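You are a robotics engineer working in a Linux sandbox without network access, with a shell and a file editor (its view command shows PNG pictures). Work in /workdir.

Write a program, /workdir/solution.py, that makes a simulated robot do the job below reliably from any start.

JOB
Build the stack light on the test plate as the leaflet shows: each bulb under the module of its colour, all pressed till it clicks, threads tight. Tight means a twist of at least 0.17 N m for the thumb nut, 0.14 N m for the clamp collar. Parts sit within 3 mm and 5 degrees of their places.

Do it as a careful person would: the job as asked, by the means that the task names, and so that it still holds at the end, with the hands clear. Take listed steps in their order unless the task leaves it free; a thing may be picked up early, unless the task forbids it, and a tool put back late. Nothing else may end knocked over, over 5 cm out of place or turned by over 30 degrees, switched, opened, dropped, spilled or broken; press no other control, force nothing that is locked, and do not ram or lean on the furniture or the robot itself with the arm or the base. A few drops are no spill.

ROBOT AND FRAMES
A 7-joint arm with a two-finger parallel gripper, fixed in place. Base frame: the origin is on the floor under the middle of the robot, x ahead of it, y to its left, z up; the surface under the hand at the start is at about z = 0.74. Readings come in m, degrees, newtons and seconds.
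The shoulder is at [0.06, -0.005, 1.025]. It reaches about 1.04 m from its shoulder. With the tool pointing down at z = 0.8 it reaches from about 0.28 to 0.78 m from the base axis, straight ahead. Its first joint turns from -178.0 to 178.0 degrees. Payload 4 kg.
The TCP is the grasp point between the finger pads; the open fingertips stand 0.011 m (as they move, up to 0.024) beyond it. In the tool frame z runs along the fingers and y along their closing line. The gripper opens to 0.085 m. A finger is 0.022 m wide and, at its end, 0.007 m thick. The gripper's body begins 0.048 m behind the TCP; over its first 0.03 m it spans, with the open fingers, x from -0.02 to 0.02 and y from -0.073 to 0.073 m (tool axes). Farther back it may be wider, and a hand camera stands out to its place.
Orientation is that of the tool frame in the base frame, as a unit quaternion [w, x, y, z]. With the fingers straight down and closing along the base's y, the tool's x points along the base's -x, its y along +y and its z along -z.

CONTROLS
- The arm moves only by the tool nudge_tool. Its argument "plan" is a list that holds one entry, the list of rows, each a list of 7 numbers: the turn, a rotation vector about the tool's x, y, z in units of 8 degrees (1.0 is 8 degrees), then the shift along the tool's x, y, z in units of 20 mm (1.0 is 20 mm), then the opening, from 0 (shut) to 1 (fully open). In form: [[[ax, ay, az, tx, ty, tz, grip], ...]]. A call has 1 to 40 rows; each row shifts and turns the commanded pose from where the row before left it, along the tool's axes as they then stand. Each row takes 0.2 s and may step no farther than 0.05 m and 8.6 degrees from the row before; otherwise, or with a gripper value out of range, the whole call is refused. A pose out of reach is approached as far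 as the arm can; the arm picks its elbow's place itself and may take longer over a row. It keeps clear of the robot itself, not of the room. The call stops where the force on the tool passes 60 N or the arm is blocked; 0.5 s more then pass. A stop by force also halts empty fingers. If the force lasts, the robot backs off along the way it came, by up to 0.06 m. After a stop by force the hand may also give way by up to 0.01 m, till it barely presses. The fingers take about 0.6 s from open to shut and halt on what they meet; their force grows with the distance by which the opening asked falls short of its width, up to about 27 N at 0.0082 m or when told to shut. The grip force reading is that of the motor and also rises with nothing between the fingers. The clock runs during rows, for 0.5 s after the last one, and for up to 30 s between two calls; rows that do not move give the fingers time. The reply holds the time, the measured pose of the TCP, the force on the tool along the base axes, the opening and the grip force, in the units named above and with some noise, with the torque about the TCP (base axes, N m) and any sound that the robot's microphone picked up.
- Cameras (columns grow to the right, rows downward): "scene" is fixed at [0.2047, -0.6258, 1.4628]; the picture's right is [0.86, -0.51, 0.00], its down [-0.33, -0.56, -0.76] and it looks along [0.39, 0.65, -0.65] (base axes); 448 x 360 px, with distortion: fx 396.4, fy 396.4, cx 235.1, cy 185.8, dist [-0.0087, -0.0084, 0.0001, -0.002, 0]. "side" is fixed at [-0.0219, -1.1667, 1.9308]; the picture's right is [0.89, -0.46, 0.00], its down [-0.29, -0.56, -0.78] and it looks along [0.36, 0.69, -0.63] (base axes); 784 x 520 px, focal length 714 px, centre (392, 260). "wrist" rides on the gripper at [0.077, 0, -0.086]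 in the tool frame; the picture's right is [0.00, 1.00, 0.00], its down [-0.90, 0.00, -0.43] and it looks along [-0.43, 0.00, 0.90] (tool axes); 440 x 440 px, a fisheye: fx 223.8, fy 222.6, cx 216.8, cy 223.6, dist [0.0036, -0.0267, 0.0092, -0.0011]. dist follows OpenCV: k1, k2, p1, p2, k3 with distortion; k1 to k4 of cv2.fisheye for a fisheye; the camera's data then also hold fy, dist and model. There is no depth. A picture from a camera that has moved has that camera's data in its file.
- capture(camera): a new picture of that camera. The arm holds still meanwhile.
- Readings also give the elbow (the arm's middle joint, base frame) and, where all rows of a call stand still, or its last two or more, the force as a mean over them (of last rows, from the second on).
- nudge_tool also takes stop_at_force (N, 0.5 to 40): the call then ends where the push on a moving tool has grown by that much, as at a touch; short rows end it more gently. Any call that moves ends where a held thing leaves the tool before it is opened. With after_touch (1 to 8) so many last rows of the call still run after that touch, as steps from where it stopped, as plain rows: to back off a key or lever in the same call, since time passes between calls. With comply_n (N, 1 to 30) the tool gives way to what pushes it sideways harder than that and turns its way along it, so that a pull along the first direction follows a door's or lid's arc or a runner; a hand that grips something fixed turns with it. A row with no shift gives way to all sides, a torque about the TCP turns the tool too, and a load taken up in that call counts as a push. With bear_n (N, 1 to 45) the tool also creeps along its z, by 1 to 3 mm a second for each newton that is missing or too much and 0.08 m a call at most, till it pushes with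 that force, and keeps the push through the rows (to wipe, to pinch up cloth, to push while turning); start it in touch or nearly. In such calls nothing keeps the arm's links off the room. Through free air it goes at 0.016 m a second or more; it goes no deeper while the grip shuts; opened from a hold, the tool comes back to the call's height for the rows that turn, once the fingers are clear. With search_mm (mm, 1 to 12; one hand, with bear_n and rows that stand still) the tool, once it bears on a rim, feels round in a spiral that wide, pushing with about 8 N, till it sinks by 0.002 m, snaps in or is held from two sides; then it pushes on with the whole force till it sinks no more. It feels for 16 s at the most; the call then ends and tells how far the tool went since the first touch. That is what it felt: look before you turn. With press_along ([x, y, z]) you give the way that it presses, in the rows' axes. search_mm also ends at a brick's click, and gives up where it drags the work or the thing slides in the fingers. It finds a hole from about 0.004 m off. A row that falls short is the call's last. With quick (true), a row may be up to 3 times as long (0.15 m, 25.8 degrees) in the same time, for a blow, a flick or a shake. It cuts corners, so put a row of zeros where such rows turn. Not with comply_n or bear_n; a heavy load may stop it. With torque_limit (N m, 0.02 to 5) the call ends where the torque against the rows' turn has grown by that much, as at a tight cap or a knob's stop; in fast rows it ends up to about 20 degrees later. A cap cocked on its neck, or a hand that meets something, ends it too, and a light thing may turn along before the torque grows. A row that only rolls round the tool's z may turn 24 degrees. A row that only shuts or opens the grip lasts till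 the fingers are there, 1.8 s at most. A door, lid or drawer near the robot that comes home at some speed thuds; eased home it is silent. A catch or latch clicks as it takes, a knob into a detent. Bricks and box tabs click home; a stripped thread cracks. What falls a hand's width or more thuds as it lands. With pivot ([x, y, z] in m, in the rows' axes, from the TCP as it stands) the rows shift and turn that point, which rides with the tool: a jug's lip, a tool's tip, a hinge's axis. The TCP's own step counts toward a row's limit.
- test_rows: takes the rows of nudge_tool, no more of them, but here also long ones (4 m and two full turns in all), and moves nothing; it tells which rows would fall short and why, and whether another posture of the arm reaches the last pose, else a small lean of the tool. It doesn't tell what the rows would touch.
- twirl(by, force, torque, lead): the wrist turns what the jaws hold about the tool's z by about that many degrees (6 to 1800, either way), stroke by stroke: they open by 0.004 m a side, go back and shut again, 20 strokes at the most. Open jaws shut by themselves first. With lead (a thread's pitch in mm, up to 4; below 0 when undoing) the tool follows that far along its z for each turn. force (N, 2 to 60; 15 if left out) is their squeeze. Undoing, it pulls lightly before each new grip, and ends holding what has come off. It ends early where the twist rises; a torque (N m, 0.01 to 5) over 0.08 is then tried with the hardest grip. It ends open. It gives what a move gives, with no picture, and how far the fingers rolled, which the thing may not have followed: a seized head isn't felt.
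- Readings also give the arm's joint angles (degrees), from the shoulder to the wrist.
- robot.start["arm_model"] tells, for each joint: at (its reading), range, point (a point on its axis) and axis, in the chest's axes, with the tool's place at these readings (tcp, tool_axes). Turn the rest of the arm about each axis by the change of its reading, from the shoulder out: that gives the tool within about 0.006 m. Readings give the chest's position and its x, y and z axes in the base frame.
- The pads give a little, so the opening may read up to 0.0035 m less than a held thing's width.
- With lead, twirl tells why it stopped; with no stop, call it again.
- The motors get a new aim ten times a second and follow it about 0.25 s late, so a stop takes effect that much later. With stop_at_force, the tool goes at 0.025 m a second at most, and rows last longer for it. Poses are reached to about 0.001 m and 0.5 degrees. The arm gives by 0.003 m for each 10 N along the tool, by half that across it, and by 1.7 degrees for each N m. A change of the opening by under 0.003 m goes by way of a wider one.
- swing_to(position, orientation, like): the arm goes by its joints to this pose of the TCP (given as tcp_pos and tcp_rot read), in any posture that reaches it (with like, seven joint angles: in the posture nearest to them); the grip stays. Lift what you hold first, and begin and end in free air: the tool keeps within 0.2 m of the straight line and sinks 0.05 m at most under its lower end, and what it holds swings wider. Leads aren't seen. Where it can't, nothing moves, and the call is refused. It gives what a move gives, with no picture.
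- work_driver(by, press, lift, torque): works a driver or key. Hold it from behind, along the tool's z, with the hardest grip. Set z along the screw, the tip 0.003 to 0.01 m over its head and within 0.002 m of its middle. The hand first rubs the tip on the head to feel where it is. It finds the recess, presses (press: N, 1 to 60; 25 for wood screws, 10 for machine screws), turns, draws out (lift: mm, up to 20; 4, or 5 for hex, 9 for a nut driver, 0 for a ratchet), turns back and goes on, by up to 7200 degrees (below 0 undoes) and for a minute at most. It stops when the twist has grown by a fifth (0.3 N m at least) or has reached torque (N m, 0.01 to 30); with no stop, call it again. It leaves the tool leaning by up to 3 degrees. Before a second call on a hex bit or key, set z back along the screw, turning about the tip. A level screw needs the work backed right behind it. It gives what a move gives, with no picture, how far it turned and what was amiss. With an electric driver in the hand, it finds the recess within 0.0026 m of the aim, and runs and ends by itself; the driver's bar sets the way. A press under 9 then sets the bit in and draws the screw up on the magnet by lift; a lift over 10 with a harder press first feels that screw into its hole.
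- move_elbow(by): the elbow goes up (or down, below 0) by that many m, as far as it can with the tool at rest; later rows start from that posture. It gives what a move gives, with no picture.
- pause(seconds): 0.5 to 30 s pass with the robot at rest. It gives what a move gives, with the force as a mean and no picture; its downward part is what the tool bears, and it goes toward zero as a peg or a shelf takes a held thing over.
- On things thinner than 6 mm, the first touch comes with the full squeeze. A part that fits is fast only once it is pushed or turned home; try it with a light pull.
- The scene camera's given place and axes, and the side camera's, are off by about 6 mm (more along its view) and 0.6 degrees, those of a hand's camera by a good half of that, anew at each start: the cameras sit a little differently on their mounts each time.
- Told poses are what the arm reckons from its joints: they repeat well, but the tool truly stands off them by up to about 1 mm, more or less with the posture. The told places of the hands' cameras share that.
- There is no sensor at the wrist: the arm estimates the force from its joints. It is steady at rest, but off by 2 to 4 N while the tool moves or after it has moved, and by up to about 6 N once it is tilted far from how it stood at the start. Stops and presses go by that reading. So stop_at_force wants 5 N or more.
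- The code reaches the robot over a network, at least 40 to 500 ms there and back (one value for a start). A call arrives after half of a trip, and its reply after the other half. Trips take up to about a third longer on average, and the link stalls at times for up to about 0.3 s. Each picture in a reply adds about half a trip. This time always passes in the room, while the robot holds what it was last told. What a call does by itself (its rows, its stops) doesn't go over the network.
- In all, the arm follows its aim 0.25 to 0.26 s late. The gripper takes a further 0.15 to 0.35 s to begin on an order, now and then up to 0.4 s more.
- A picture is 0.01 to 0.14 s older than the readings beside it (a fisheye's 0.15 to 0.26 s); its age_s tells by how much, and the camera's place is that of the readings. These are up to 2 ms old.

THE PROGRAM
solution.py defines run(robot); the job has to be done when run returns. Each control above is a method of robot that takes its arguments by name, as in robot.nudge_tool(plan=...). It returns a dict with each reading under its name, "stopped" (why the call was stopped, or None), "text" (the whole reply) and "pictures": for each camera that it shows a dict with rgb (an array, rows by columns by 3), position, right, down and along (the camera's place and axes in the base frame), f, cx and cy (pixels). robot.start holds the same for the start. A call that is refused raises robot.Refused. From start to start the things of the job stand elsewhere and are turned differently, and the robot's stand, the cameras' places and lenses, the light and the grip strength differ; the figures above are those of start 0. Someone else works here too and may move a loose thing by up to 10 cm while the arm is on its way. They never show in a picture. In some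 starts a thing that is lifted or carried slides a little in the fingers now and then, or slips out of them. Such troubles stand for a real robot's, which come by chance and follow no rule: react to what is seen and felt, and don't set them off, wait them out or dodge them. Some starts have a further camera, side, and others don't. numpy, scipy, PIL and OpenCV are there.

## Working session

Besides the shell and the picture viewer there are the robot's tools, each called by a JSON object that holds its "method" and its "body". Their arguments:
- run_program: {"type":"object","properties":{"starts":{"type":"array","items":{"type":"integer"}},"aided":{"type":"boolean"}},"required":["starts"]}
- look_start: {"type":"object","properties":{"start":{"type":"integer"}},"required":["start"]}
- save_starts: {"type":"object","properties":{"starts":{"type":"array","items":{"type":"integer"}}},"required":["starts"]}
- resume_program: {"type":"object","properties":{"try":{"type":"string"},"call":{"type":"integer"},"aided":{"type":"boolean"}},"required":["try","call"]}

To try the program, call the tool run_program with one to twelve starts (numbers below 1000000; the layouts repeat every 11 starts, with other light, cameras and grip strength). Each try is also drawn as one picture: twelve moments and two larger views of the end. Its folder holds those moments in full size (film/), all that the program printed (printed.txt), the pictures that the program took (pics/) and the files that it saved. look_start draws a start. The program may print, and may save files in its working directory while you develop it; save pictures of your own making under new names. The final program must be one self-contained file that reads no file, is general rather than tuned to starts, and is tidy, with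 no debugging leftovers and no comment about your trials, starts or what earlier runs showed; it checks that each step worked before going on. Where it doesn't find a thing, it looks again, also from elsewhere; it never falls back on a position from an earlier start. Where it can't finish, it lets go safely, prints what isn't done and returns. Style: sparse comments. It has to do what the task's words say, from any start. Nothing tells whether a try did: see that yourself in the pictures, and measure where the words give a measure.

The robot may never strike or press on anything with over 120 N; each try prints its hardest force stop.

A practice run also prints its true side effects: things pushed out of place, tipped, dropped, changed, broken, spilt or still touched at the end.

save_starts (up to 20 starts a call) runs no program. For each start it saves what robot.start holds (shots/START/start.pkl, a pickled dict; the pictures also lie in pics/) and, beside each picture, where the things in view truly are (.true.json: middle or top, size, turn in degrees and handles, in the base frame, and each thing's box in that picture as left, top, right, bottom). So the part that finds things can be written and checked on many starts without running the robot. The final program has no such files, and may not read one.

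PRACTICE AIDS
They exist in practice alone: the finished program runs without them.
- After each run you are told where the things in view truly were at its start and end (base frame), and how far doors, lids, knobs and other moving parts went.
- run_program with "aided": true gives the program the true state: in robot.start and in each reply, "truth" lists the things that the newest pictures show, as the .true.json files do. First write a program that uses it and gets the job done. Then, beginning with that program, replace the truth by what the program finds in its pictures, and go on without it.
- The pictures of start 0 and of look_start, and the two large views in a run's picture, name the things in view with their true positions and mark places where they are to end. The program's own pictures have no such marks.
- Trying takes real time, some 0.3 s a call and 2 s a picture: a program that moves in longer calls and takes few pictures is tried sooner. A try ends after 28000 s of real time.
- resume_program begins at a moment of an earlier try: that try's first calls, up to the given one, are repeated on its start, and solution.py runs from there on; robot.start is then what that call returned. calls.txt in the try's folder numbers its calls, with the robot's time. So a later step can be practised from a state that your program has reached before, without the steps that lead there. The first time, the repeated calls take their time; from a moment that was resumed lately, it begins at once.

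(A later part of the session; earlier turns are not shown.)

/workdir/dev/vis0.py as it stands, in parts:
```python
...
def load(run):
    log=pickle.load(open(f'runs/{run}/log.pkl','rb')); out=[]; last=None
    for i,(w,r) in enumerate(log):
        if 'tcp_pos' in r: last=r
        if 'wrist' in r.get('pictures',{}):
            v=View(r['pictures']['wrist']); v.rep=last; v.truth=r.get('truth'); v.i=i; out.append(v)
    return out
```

```bash
cd /workdir; ls; ls runs dev; cat dev/base0.py; cat dev/eh.py
```

```text
dev
pics
runs
shots
solution.py
start0
v
dev:
P.pkl
base0.py
e1.py
e2.py
e3.py
e4.py
e5.py
eh.py
g1.py
g2.py
hand.py
mont.py
show.sh
vis0.py

runs:
002_start0
003_start0
004_start0
005_start0
006_start1
006_start2
006_start3
006_start4
import math, time, pickle
import numpy as np, cv2
from scipy.spatial.transform import Rotation as Rot
np.set_printoptions(suppress=True, linewidth=200)

def quat_mat(q):
    return Rot.from_quat([q[1], q[2], q[3], q[0]]).as_matrix()
def mat_quat(R):
    q = Rot.from_matrix(R).as_quat(); return [float(q[3]), float(q[0]), float(q[1]), float(q[2])]
DOWN = np.diag([-1.0, 1.0, -1.0])
def Rz(d): return Rot.from_euler('z', d, degrees=True).as_matrix()
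def Ry(d): return Rot.from_euler('y', d, degrees=True).as_matrix()
def Rx(d): return Rot.from_euler('x', d, degrees=True).as_matrix()
def pose(yaw, tilt=0.0):
    """yaw 0: camera on +x side. tilt>0: fingers point to the camera's side."""
    return Rz(yaw) @ Ry(-tilt) @ Rz(180) @ DOWN
def split(R):
    z = R[:, 2]; ax = np.cross([0, 0, -1.0], z); s = np.linalg.norm(ax)
    tv = ax / s * math.atan2(s, -z[2]) if s > 1e-9 else np.zeros(3)
    x = Rot.from_rotvec(-tv).apply(R[:, 0])
    return math.degrees(math.atan2(x[1], x[0])), tv
def join(yaw, tv):
    return Rot.from_rotvec(tv).as_matrix() @ pose(yaw)
def wrap(a): return (a + 180) % 360 - 180
def az(p): return math.degrees(math.atan2(p[1], p[0] - 0.06))

class Arm:
    def __init__(s, robot):
        s.r = robot; s.log = []; s.t0 = time.time(); s.quiet = False
        s.take(robot.start, 'start'); s.g = min(1.0, s.width / 0.085)
    def take(s, rep, what):
        s.rep = rep
        if 'tcp_pos' in rep:
            s.p = np.array(rep['tcp_pos'], float); s.R = quat_mat(rep['tcp_rot'])
            s.width = rep['grip_width']; s.f = np.array(rep['force']); s.q = np.array(rep['joint angles'])
        s.log.append((what, rep))
        if not s.quiet:
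            t = rep['text'].split('\n')
            print('--', len(s.log) - 1, what, '| real %.0f' % (time.time() - s.t0), '| stopped', rep.get('stopped'))
            if len(t) > 1: print('     ' + ' | '.join(x for x in t if not x.startswith(('chest', 'elbow', 'joints allow'))))
        return rep
    def rows(s, p, R, step=0.04, turn=7.5):
        p0, R0 = s.p, s.R
        y0, t0 = split(R0); y1, t1 = split(R)
        y0 = az(p0) + wrap(y0 - az(p0)); y1 = az(p) + wrap(y1 - az(p))
        n = max(1, math.ceil(np.linalg.norm(p - p0) / step), math.ceil((abs(y1 - y0) + np.degrees(np.linalg.norm(t1 - t0))) / turn))
        out = []; Ra = R0
        for i in range(1, n + 1):
            Rb = join(y0 + (y1 - y0) * i / n, t0 + (t1 - t0) * i / n)
            rv = Rot.from_matrix(Ra.T @ Rb).as_rotvec()
            out.append([float(x) for x in (*(np.degrees(rv) / 8), *(Ra.T @ (p - p0) / n / 0.02), s.g)])
            Ra = Rb
        return out
    def go(s, p, R=None, g=None, step=0.04, turn=7.5, hold=0, **kw):
        p = np.array(p, float); R = s.R if R is None else R
        if g is not None: s.g = g
        rows = s.rows(p, R, step=step, turn=turn) + [[0, 0, 0, 0, 0, 0, s.g]] * hold
        while rows:
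            rep = s.take(s.r.nudge_tool(plan=[rows[:40]], **kw), f'go {np.round(p,4)} {kw}'); rows = rows[40:]
        if not s.quiet: print('     err mm', np.round((s.p - p) * 1000, 2), 'deg', np.round(np.degrees(Rot.from_matrix(s.R @ R.T).as_rotvec()), 2))
        return rep
    def still(s, n=1, g=None, **kw):
        if g is not None: s.g = g
        return s.take(s.r.nudge_tool(plan=[[[0, 0, 0, 0, 0, 0, s.g]] * n], **kw), f'still {n} g={s.g} {kw}')
    def call(s, name, **kw):
        return s.take(getattr(s.r, name)(**kw), f'{name} {kw}')
    def shot(s, cam='wrist'):
        return s.call('capture', camera=cam)
    def home(s):
        return s.call('swing_to', position=[0.5, 0.0, 1.02], orientation=mat_quat(pose(0)), like=[0, 25, 0, 80, 0, 75, 0])
    def save(s):
        pickle.dump(s.log, open('log.pkl', 'wb'))

TZ = 0.74
def tip(w): return 0.0105 + math.sqrt(0.05715**2 - (0.0376 - (0.085 - w) / 2)**2) - 0.043
def fine(a, p, R):
    a.go(p, R, hold=3)
    for _ in range(2):
        if np.linalg.norm((a.p - p)[:2]) < 0.0006: break
        a.go(p, R, hold=3)
def find(a, name, near):
    T = [t for t in a.shot()['truth'] if t['name'] == name]
    t = min(T, key=lambda t: np.linalg.norm(np.array(t['centre'][:2]) - near[:2]))
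    print('TRUTH', t)
    return np.array(t['centre'][:2]) + [-0.0005, 0.0013], t
def travel(a, xy, R, z):
    if a.p[2] < z - 0.002: a.go([a.p[0], a.p[1], z])
    a.go([xy[0], xy[1], max(z, a.p[2])], R)
def pick(a, name, near, dia, ztip, yaw, zs=0.87):
    near = np.array(near)
    a.g = min(1, (dia + 0.025) / 0.085)
    travel(a, near, pose(yaw), zs)
    xy, t = find(a, name, near)
    z = TZ + ztip + tip(dia)
    a.go([*xy, z + 0.04], pose(yaw), hold=2); a.shot()
    fine(a, np.array([*xy, z]), pose(yaw))
    a.still(1, g=0); a.still(2); a.shot()
    a.go([*xy, z + 0.04], pose(yaw), hold=2); a.shot()
    return z - TZ, t
def release(a, dia, up=0.04):
    a.still(1, g=min(1, (dia + 0.016) / 0.085)); a.still(2)
    a.go(a.p + [0, 0, up], hold=2); print('TRUTH', [(t['name'], t['centre'], t['yaw'], t['tilt']) for t in a.shot()['truth'] if np.hypot(t['centre'][0]-.558, t['centre'][1]-.07) < .07])
```

```bash
cd /workdir; cat dev/e5.py; cat dev/vis0.py; cat dev/g2.py; cat dev/mont.py; cat dev/show.sh
```

```text
TZ = 0.74
def tip(w): return 0.0105 + math.sqrt(0.05715**2 - (0.0376 - (0.085 - w) / 2)**2) - 0.043
SPEC = {'tower foot': (0.028, 0.011), 'thumb nut': (0.024, 0.004), 'tower pole': (0.018, 0.044), 'clamp collar': (0.038, 0.003),
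        'terminal housing': (0.05, 0.014), 'light module': (0.05, 0.014), 'led bulb': (0.015, 0.015), 'buzzer': (0.05, 0.008), 'top cap': (0.05, 0.003)}
def cam_pose(c, yaw, tilt):
    R = pose(yaw, tilt); return np.array(c) - R @ [0.0768, 0, -0.0866], R
def run(robot):
    a = Arm(robot); a.quiet = True
    a.call('swing_to', position=[0.45, 0.0, 1.08], orientation=mat_quat(pose(0, 15)), like=[0, 15, 0, 85, 0, 65, 0])
    a.still(1); T = a.shot()['truth']
    def known():
        return [r['truth'] for w, r in a.log if r.get('pictures')]
    pole = [t for tt in known() for t in tt if t['name'] == 'tower pole'][0]
    C = np.array(pole['centre'][:2]) + [-0.04, 0.35]
    def survey():
        for dx, dy in [(-0.13, -0.27), (0.10, -0.27), (0.10, 0), (0.10, 0.27), (-0.13, 0.27), (-0.13, 0)]:
            c = [C[0] + dx, C[1] + dy, TZ + 0.29]
            a.go(*cam_pose(c, az(c) * 0.5, 20 if dx > 0 else 10), step=0.048, hold=1); a.shot()
    survey()
    a.call('move_elbow', by=0.3)
    for yaw in (0, -75, -150, 75, 150):
        a.go([*(C + (Rz(yaw) @ [-0.03, 0, 0])[:2]), TZ + 0.10], pose(az(C) + yaw), step=0.048, turn=8.3, hold=2); a.shot()
    things = {}
    for tt in known():
        for t in tt: things[(t['name'], tuple(t['centre']))] = t
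    things = list(things.values())
    rng = np.random.default_rng(int(abs(robot.start['tcp_pos'][0]) * 1e4))
    done = 0; names = set()
    for i in rng.permutation(len(things)):
        t = things[i]; xy = np.array(t['centre'][:2])
        if t['tilt'] or np.hypot(xy[0] - 0.06, xy[1]) > 0.69 or xy[0] > C[0] + 0.14 or t['name'] in names: continue
        dia, zt = SPEC[t['name']]
        obs = [(np.array(o['centre'][:2]), o['size'][0] / 2) for o in things if o is not t]
        obs += [(C + [dx, dy], 0.012) for dx in (-.035, 0, .035) for dy in np.linspace(-.075, .075, 8)]
        if t['name'] != 'tower pole': obs += [(np.array(pole['centre'][:2]) + [0, dy], 0.018) for dy in np.linspace(-.01, .22, 12)]
        def room(yaw):
            y = (Rz(yaw) @ [0, 1, 0])[:2]
            return min(np.linalg.norm(xy + y * s * (dia / 2 + 0.022) - o) - r for s in (1, -1) for o, r in obs)
        yaw = max(az(xy) + np.arange(-90, 91, 15), key=lambda y: min(room(y), 0.04) - abs(y) * 1e-5)
        if room(yaw) < 0.022: continue
        names.add(t['name']); R = pose(yaw)
        def now():
            c = [o for o in a.shot()['truth'] if o['name'] == t['name']]
            return min(c, key=lambda o: np.linalg.norm(np.array(o['centre']) - a.p)) if c else None
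        def rel(tag):
            o = now()
            print(t['name'], tag, 't=%.0f' % a.log[-2][1]['time_s'], 'w=%.4f' % a.width, a.log[-2][1]['stopped'], a.log[-2][1].get('heard'), o and (np.round((np.array(o['centre']) - a.p) @ a.R * 1000, 1), o['tilt'], o['yaw']), len(a.log) - 1)
            return o
        z = TZ + zt + tip(dia)
        a.go([a.p[0], a.p[1], max(a.p[2], 0.87)], step=0.048, g=min(1, (dia + 0.02) / 0.085))
        a.go([*xy, 0.87], R, step=0.048, turn=8.3)
        a.go([*xy, z + t['size'][2] - zt + 0.012], R, hold=1); o = rel('look')
        if o is None or np.linalg.norm(np.array(o['centre'][:2]) - xy) > 0.002:
            t['centre'] = o['centre'] if o else t['centre']; print('MOVED'); continue
        a.go([*xy, z], R, hold=1); o = rel('down')
        if o is None or np.linalg.norm(np.array(o['centre'][:2]) - xy) > 0.002:
            t['centre'] = o['centre'] if o else t['centre']; print('MOVED'); continue
        a.still(1, g=0); rel('shut')
        lost = False
        for tag, p in (('lift', [*xy, 0.89]), ('carry', [*C, 0.95]), ('back', [*xy, 0.89])):
            a.go(p, R, hold=1); o = rel(tag)
            if a.width < dia - 0.006 or a.log[-2][1]['stopped']: lost = True; break
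        if lost:
            print('LOST', a.log[-2][1]['text']); a.call('pause', seconds=1.5); rel('lost'); a.g = 1; survey(); break
        a.go([*xy, z + 0.012], R); a.go([*xy, z - 0.003], R, step=0.005, stop_at_force=5)
        a.still(1, g=min(1, (dia + 0.02) / 0.085))
        done += 1
        if done >= 6: break
    a.go([a.p[0], a.p[1], 0.9])
    print('real', time.time() - a.t0)
    a.save()
import numpy as np, cv2, math, pickle
from scipy.spatial.transform import Rotation as Rot
from scipy.optimize import least_squares
np.set_printoptions(suppress=True, linewidth=200, precision=4)
def unit(v): return v/np.linalg.norm(v,axis=-1,keepdims=True)
class View:
    def __init__(s,pic,gam=1.0):
        s.rgb=pic['rgb']; s.pic=pic
        s.img=cv2.GaussianBlur((s.rgb.astype(np.float32)/255)**gam,(0,0),0.6)
        s.p0=np.array(pic['position'],float)
        s.R0=Rot.from_matrix(np.array([pic['right'],pic['down'],pic['along']],float).T).as_matrix()
        s.f=np.array([pic['f'],pic.get('fy',pic['f'])]); s.c=np.array([pic['cx'],pic['cy']]); s.k=np.array(pic['dist'])
        s.set(np.zeros(6))
    def set(s,cal):
        s.p=s.p0+s.R0@cal[:3]; s.R=s.R0@Rot.from_rotvec(cal[3:6]).as_matrix()
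    def project(s,P):
        X=(P-s.p)@s.R; r=np.hypot(X[...,0],X[...,1])+1e-12; t=np.arctan2(r,X[...,2]); t2=t*t; k=s.k
        d=t*(1+t2*(k[0]+t2*(k[1]+t2*(k[2]+t2*k[3]))))
        return X[...,:2]*(d/r)[...,None]*s.f+s.c
    def rays(s,uv):
        x=(np.asarray(uv,float)-s.c)/s.f; d=np.linalg.norm(x,axis=-1)+1e-12; t=d.copy(); k=s.k
        for _ in range(8):
            t2=t*t; t=d/(1+t2*(k[0]+t2*(k[1]+t2*(k[2]+t2*k[3]))))
        return np.concatenate([x*(np.sin(t)/d)[...,None],np.cos(t)[...,None]],-1)@s.R.T
    def on(s,uv,z):
        r=s.rays(uv); return s.p+r*((z-s.p[2])/r[...,2])[...,None]
    def sample(s,uv,img=None):
        img=s.img if img is None else img
        uv=np.asarray(uv,np.float32); sh=uv.shape[:-1]; uv=uv.reshape(-1,1,2) if uv.ndim!=3 else uv
        return cv2.remap(img,uv[...,0],uv[...,1],cv2.INTER_CUBIC,borderMode=cv2.BORDER_REPLICATE).reshape(*sh,-1)
    def edges(s,P,T,L=3.0):
        uv=s.project(P); t=unit(s.project(P+T*1e-4)-uv); n=np.stack([-t[:,1],t[:,0]],1)
        o=np.arange(-L-0.75,L+0.76,0.25)
        pr=s.sample(uv[:,None]+n[:,None]*o[None,:,None])
        g=np.linalg.norm(pr[:,4:]-pr[:,:-4],axis=2); o=o[2:-2]
        pk=(g[:,1:-1]>=g[:,:-2])&(g[:,1:-1]>g[:,2:])
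        sc=np.where(pk,g[:,1:-1]*np.exp(-0.5*(o[1:-1]/(0.7*L))**2),0)
        i=sc.argmax(1)+1; j=np.arange(len(P)); a,b,c=g[j,i-1],g[j,i],g[j,i+1]
        d=o[i]+0.25*0.5*(a-c)/np.minimum(a-2*b+c,-1e-9)
        w=np.where(sc.max(1)>0,b,0)
        ok=(np.linalg.norm(uv-s.c,axis=1)<232)&(uv.min(1)>4)&(uv.max(1)<435)
        return uv+n*np.clip(d,-L,L)[:,None],n,w*ok
def load(run):
    log=pickle.load(open(f'runs/{run}/log.pkl','rb')); out=[]; last=None
    for i,(w,r) in enumerate(log):
        if 'tcp_pos' in r: last=r
        if 'wrist' in r.get('pictures',{}):
            v=View(r['pictures']['wrist']); v.rep=last; v.truth=r.get('truth'); v.i=i; out.append(v)
    return out
import sys; sys.path.insert(0,'dev')
from vis0 import *
V=load('003_start0')
gam=float(sys.argv[1]) if len(sys.argv)>1 else 1.0
for v in V: v.img=cv2.GaussianBlur((v.rgb.astype(np.float32)/255)**gam,(0,0),0.6)
GM=np.zeros((440,440),np.uint8)
med=np.median([v.rgb.max(2) for v in V],0); sd=np.percentile([v.rgb.max(2) for v in V],85,axis=0)
GM=cv2.dilate((sd<110).astype(np.uint8),np.ones((9,9)))
cv2.imwrite('v/gm.png',GM*255)
P={}
def add(**k): P.update(k)
add(c0=0,c1=0,c2=0,c3=0,c4=0,c5=0,px=557,py=72,pa=0,pz=6,pl=85,pw=45)
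G=dict(m_r=25,m_zs=34,m_rs=21,m_h=42,m_rh=5,m_zb=28, h_z0=12,h_z1=17, b_zs=24,b_rs=21,b_h=32,b_r=25, c_r=25,c_z=12,k_r=19,k_h=15,k_ri=9.5,n_r=12,n_h=14,n_ri=3,
       l_r=7.5,l_z1=28,l_rt=5.5,l_h=30,l_z0=12,p_r=9,p_z=64,p_rt=7,p_h=78,f_r=13,f_ri=9.5,f_h=32,f_l=68,f_w=24,f_t=4,f_hx=55,f_hr=3.5,fa=2)
add(**G)
def circles(kind,p):
    if kind=='m': return [(p['m_r'],p['m_zs'],'o'),(p['m_rs'],p['m_h'],'t'),(p['m_rh'],p['m_h'],'t'),(p['m_r'],p['m_zb'],'s')]
    if kind=='h': return [(p['m_r'],p['m_zs'],'o'),(p['m_rs'],p['m_h'],'t'),(p['m_rh'],p['m_h'],'t'),(p['m_r'],p['h_z0'],'s'),(p['m_r'],p['h_z1'],'s')]
    if kind=='b': return [(p['b_rs'],p['b_h'],'f'),(p['b_rs'],p['b_zs'],'s'),(p['b_r'],p['b_zs'],'o')]
    if kind=='c': return [(p['c_r'],p['c_z'],'t')]
    if kind=='k': return [(p['k_r'],p['k_h'],'t'),(p['k_ri'],p['k_h'],'t')]
    if kind=='n': return [(p['n_r'],p['n_h'],'t'),(p['n_ri'],p['n_h'],'t')]
    if kind=='l': return [(p['l_r'],p['l_z1'],'o'),(p['l_rt'],p['l_h'],'f'),(p['l_r'],p['l_z0'],'s')]
    if kind=='p': return [(p['p_rt'],p['p_h'],'t'),(p['p_rt'],p['p_z'],'s'),(p['p_r'],p['p_z'],'o')]
    if kind=='f': return [(p['f_r'],p['f_h'],'t'),(p['f_ri'],p['f_h'],'t')]
OB=[('m',521,225,range(47)),('m',726,288,range(47)),('m',504,358,range(47)),('h',410,116,range(47)),('b',655,90,range(0,14)),('b',673,39,range(18,47)),('c',760,206,range(47)),('k',361,-119,range(47)),
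    ('n',408,-264,range(47)),('n',676,-63,range(47)),('l',486,68,range(47)),('l',507,-63,range(47)),('l',433,-195,range(47)),('l',719,-305,range(47)),('p',598,-280,range(47)),('f',705,-152,range(47))]
for i,o in enumerate(OB): P[f'x{i}']=o[1]; P[f'y{i}']=o[2]
A=np.radians(np.arange(0,360,10.)); C=np.stack([np.cos(A),np.sin(A),0*A],1); TT=np.stack([-np.sin(A),np.cos(A),0*A],1)
def rect(cx,cy,a,l,w,z):
    t=np.linspace(-.9,.9,16); R=Rot.from_euler('z',a,degrees=True).as_matrix()
    Q=np.vstack([np.c_[t*l,t*0+w],np.c_[t*l,t*0-w],np.c_[t*0+l,t*w],np.c_[t*0-l,t*w]]); T=np.repeat([[1,0,0],[1,0,0],[0,1,0],[0,1,0.]],16,0)
    return np.c_[Q,np.full(64,z)]@R.T+[cx,cy,0],T@R.T
def model(p):
    Ps=[];Ts=[];meta=[]
    q,t=rect(p['px'],p['py'],p['pa']+90,p['pl'],p['pw'],p['pz']); Ps.append(q);Ts.append(t); meta.append((-1,'t',0,0))
    i=len(OB)-1
    q,t=rect(p[f'x{i}'],p[f'y{i}'],p['fa'],p['f_l'],p['f_w'],p['f_t']); Ps.append(q);Ts.append(t); meta.append((i,'t',0,0))
    for sg in (1,-1):
        a=np.radians(p['fa']); Ps.append(C*p['f_hr']+[p[f'x{i}']+sg*p['f_hx']*np.cos(a),p[f'y{i}']+sg*p['f_hx']*np.sin(a),p['f_t']]); Ts.append(TT); meta.append((i,'t',0,0))
    for i,o in enumerate(OB):
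        for r,z,k in circles(o[0],p):
            Ps.append(C*r+[p[f'x{i}'],p[f'y{i}'],z]); Ts.append(TT); meta.append((i,k,r,z))
    return Ps,Ts,meta
def cal(p): return np.array([p['c0'],p['c1'],p['c2'],p['c3'],p['c4'],p['c5']])*1e-3
def world(Ps): return np.vstack(Ps)*1e-3+[0,0,0.74]
def match(p,L):
    Ps,Ts,meta=model(p); W=world(Ps); T=np.vstack(Ts); M=[]
    for k,v in enumerate(V):
        v.set(cal(p)); keep=[]
        for q,(i,kind,r,z) in zip(Ps,meta):
            d=(v.p-[0,0,.74])*1e3-q; ok=(np.linalg.norm(d,axis=1)<230)&(k>0)
            if i>=0 and k not in OB[i][3]: ok[:]=False
            if kind!='t':
                f=(unit(d[:,:2])*C[:,:2]).sum(1); sl=np.linalg.norm(d[:,:2],axis=1)/d[:,2]
                if kind=='s': ok&=(f>0.5)&(sl>0.45)
                if kind=='o': ok&=(np.abs(f)<0.35)
                if kind=='f': ok&=(f<-0.4)&(sl>0.4)
            keep.append(ok)
        idx=np.nonzero(np.concatenate(keep))[0]
        if len(idx)==0: continue
        uv=v.project(W[idx]); ok=(uv.min(1)>3)&(uv.max(1)<436); idx=idx[ok]; uv=uv[ok]
        idx=idx[GM[uv[:,1].astype(int),uv[:,0].astype(int)]==0]
        if len(idx)==0: continue
        e,n,w=v.edges(W[idx],T[idx],L); ok=w>0.03
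        M.append((v,idx[ok],e[ok],n[ok],np.minimum(w[ok]/0.1,1)))
    return M
def solve(p,free,L,fs):
    M=match(p,L); x0=np.array([p[k] for k in free],float)
    def res(x):
        q=dict(p); q.update(zip(free,x)); W=world(model(q)[0]); out=[]
        for v,idx,e,n,w in M:
            v.set(cal(q)); out.append(((v.project(W[idx])-e)*n).sum(1)*w)
        return np.concatenate(out+[(x-x0)*0.05])
    r=least_squares(res,x0,loss='cauchy',f_scale=fs,max_nfev=8,diff_step=None)
    p.update(zip(free,r.x)); print('L',L,'n',len(r.fun),'mad',np.median(np.abs(r.fun)),{k:round(p[k],2) for k in free[:12]})
    return M
base=[k for k in P if k not in G and k not in('pz','pl','pw')]
for L,fs in [(6,2),(4,1),(3,.7)]: solve(P,base,L,fs)
allp=[k for k in P if k not in ('m_h',)]
for L,fs in [(4,1),(3,.7),(2,.4),(2,.3)]: M=solve(P,allp,L,fs)
print({k:round(float(v),2) for k,v in P.items()})
print([(o[0],round(P[f'x{i}']-o[1],2),round(P[f'y{i}']-o[2],2)) for i,o in enumerate(OB)])
pickle.dump(P,open('dev/P.pkl','wb'))
import sys, pickle, cv2, numpy as np
# usage: mont.py run idx,idx,... [crop x0,y0,x1,y1] [scale] [cols]
run=sys.argv[1]; log=pickle.load(open(f'runs/{run}/log.pkl','rb'))
ids=[int(x) for x in sys.argv[2].split(',')] if sys.argv[2]!='all' else [i for i,(w,r) in enumerate(log) if r.get('pictures')]
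cr=[int(x) for x in sys.argv[3].split(',')] if len(sys.argv)>3 else [0,0,440,440]
sc=float(sys.argv[4]) if len(sys.argv)>4 else 1; cols=int(sys.argv[5]) if len(sys.argv)>5 else 4
ims=[]
for i in ids:
    p=log[i][1]['pictures']; p=p.get('wrist') or list(p.values())[0]
    im=p['rgb'][cr[1]:cr[3],cr[0]:cr[2],::-1].astype(np.float32)/255
    im=cv2.resize((im**0.75*255).astype(np.uint8),(int((cr[2]-cr[0])*sc),int((cr[3]-cr[1])*sc)),interpolation=cv2.INTER_CUBIC)
    cv2.putText(im,str(i),(5,22),0,0.7,(255,255,255),2); ims.append(im)
while len(ims)%cols: ims.append(ims[0]*0)
cv2.imwrite('v/a.png',np.vstack([np.hstack(ims[i:i+cols]) for i in range(0,len(ims),cols)]))
#!/bin/bash
# compact view of a run's printed.txt
sed -e 's/| tcp_rot: [^|]*//' -e 's/| force: [^|]*| mean force/| F/' -e 's/| joint angles: [^|]*//' -e 's/time_s/t/' -e 's/tcp_pos/p/' -e 's/gripper_force/gf/' -e 's/grip_width/w/' -e 's/| stopped None//' "$1/printed.txt" | grep -v "capture {" | cut -c1-330
```

```bash
cd /workdir; python3 - <<'E'
import pickle
log=pickle.load(open('runs/006_start1/log.pkl','rb'))
print([(i,w[:20]) for i,(w,r) in enumerate(log) if r.get('pictures')][:20])
print(log[3][1].keys())
print(log[3][1]['truth'][:3])
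E
python3 dev/mont.py 006_start1 3,5,7,9,11,13,15,18 0,0,440,440 1 4
```

```text
[(0, 'start'), (3, "capture {'camera': '"), (5, "capture {'camera': '"), (7, "capture {'camera': '"), (9, "capture {'camera': '"), (11, "capture {'camera': '"), (13, "capture {'camera': '"), (15, "capture {'camera': '"), (18, "capture {'camera': '"), (20, "capture {'camera': '"), (22, "capture {'camera': '"), (24, "capture {'camera': '"), (26, "capture {'camera': '"), (30, "capture {'camera': '"), (32, "capture {'camera': '"), (34, "capture {'camera': '"), (36, "capture {'camera': '"), (38, "capture {'camera': '"), (40, "capture {'camera': '"), (47, "capture {'camera': '")]
dict_keys(['stopped', 'text', 'taken', 'truth', 'pictures'])
[{'name': 'tower foot', 'centre': [0.684, -0.121, 0.756], 'size': [0.136, 0.048, 0.032], 'yaw': 98.0, 'tilt': 0, 'foot_top_z': [0.74, 0.772]}, {'name': 'thumb nut', 'centre': [0.55, -0.019, 0.747], 'size': [0.024, 0.024, 0.014], 'yaw': 63.0, 'tilt': 0, 'foot_top_z': [0.74, 0.754]}, {'name': 'thumb nut', 'centre': [0.44, 0.07, 0.747], 'size': [0.024, 0.024, 0.014], 'yaw': -96.0, 'tilt': 0, 'foot_top_z': [0.74, 0.754]}]
```

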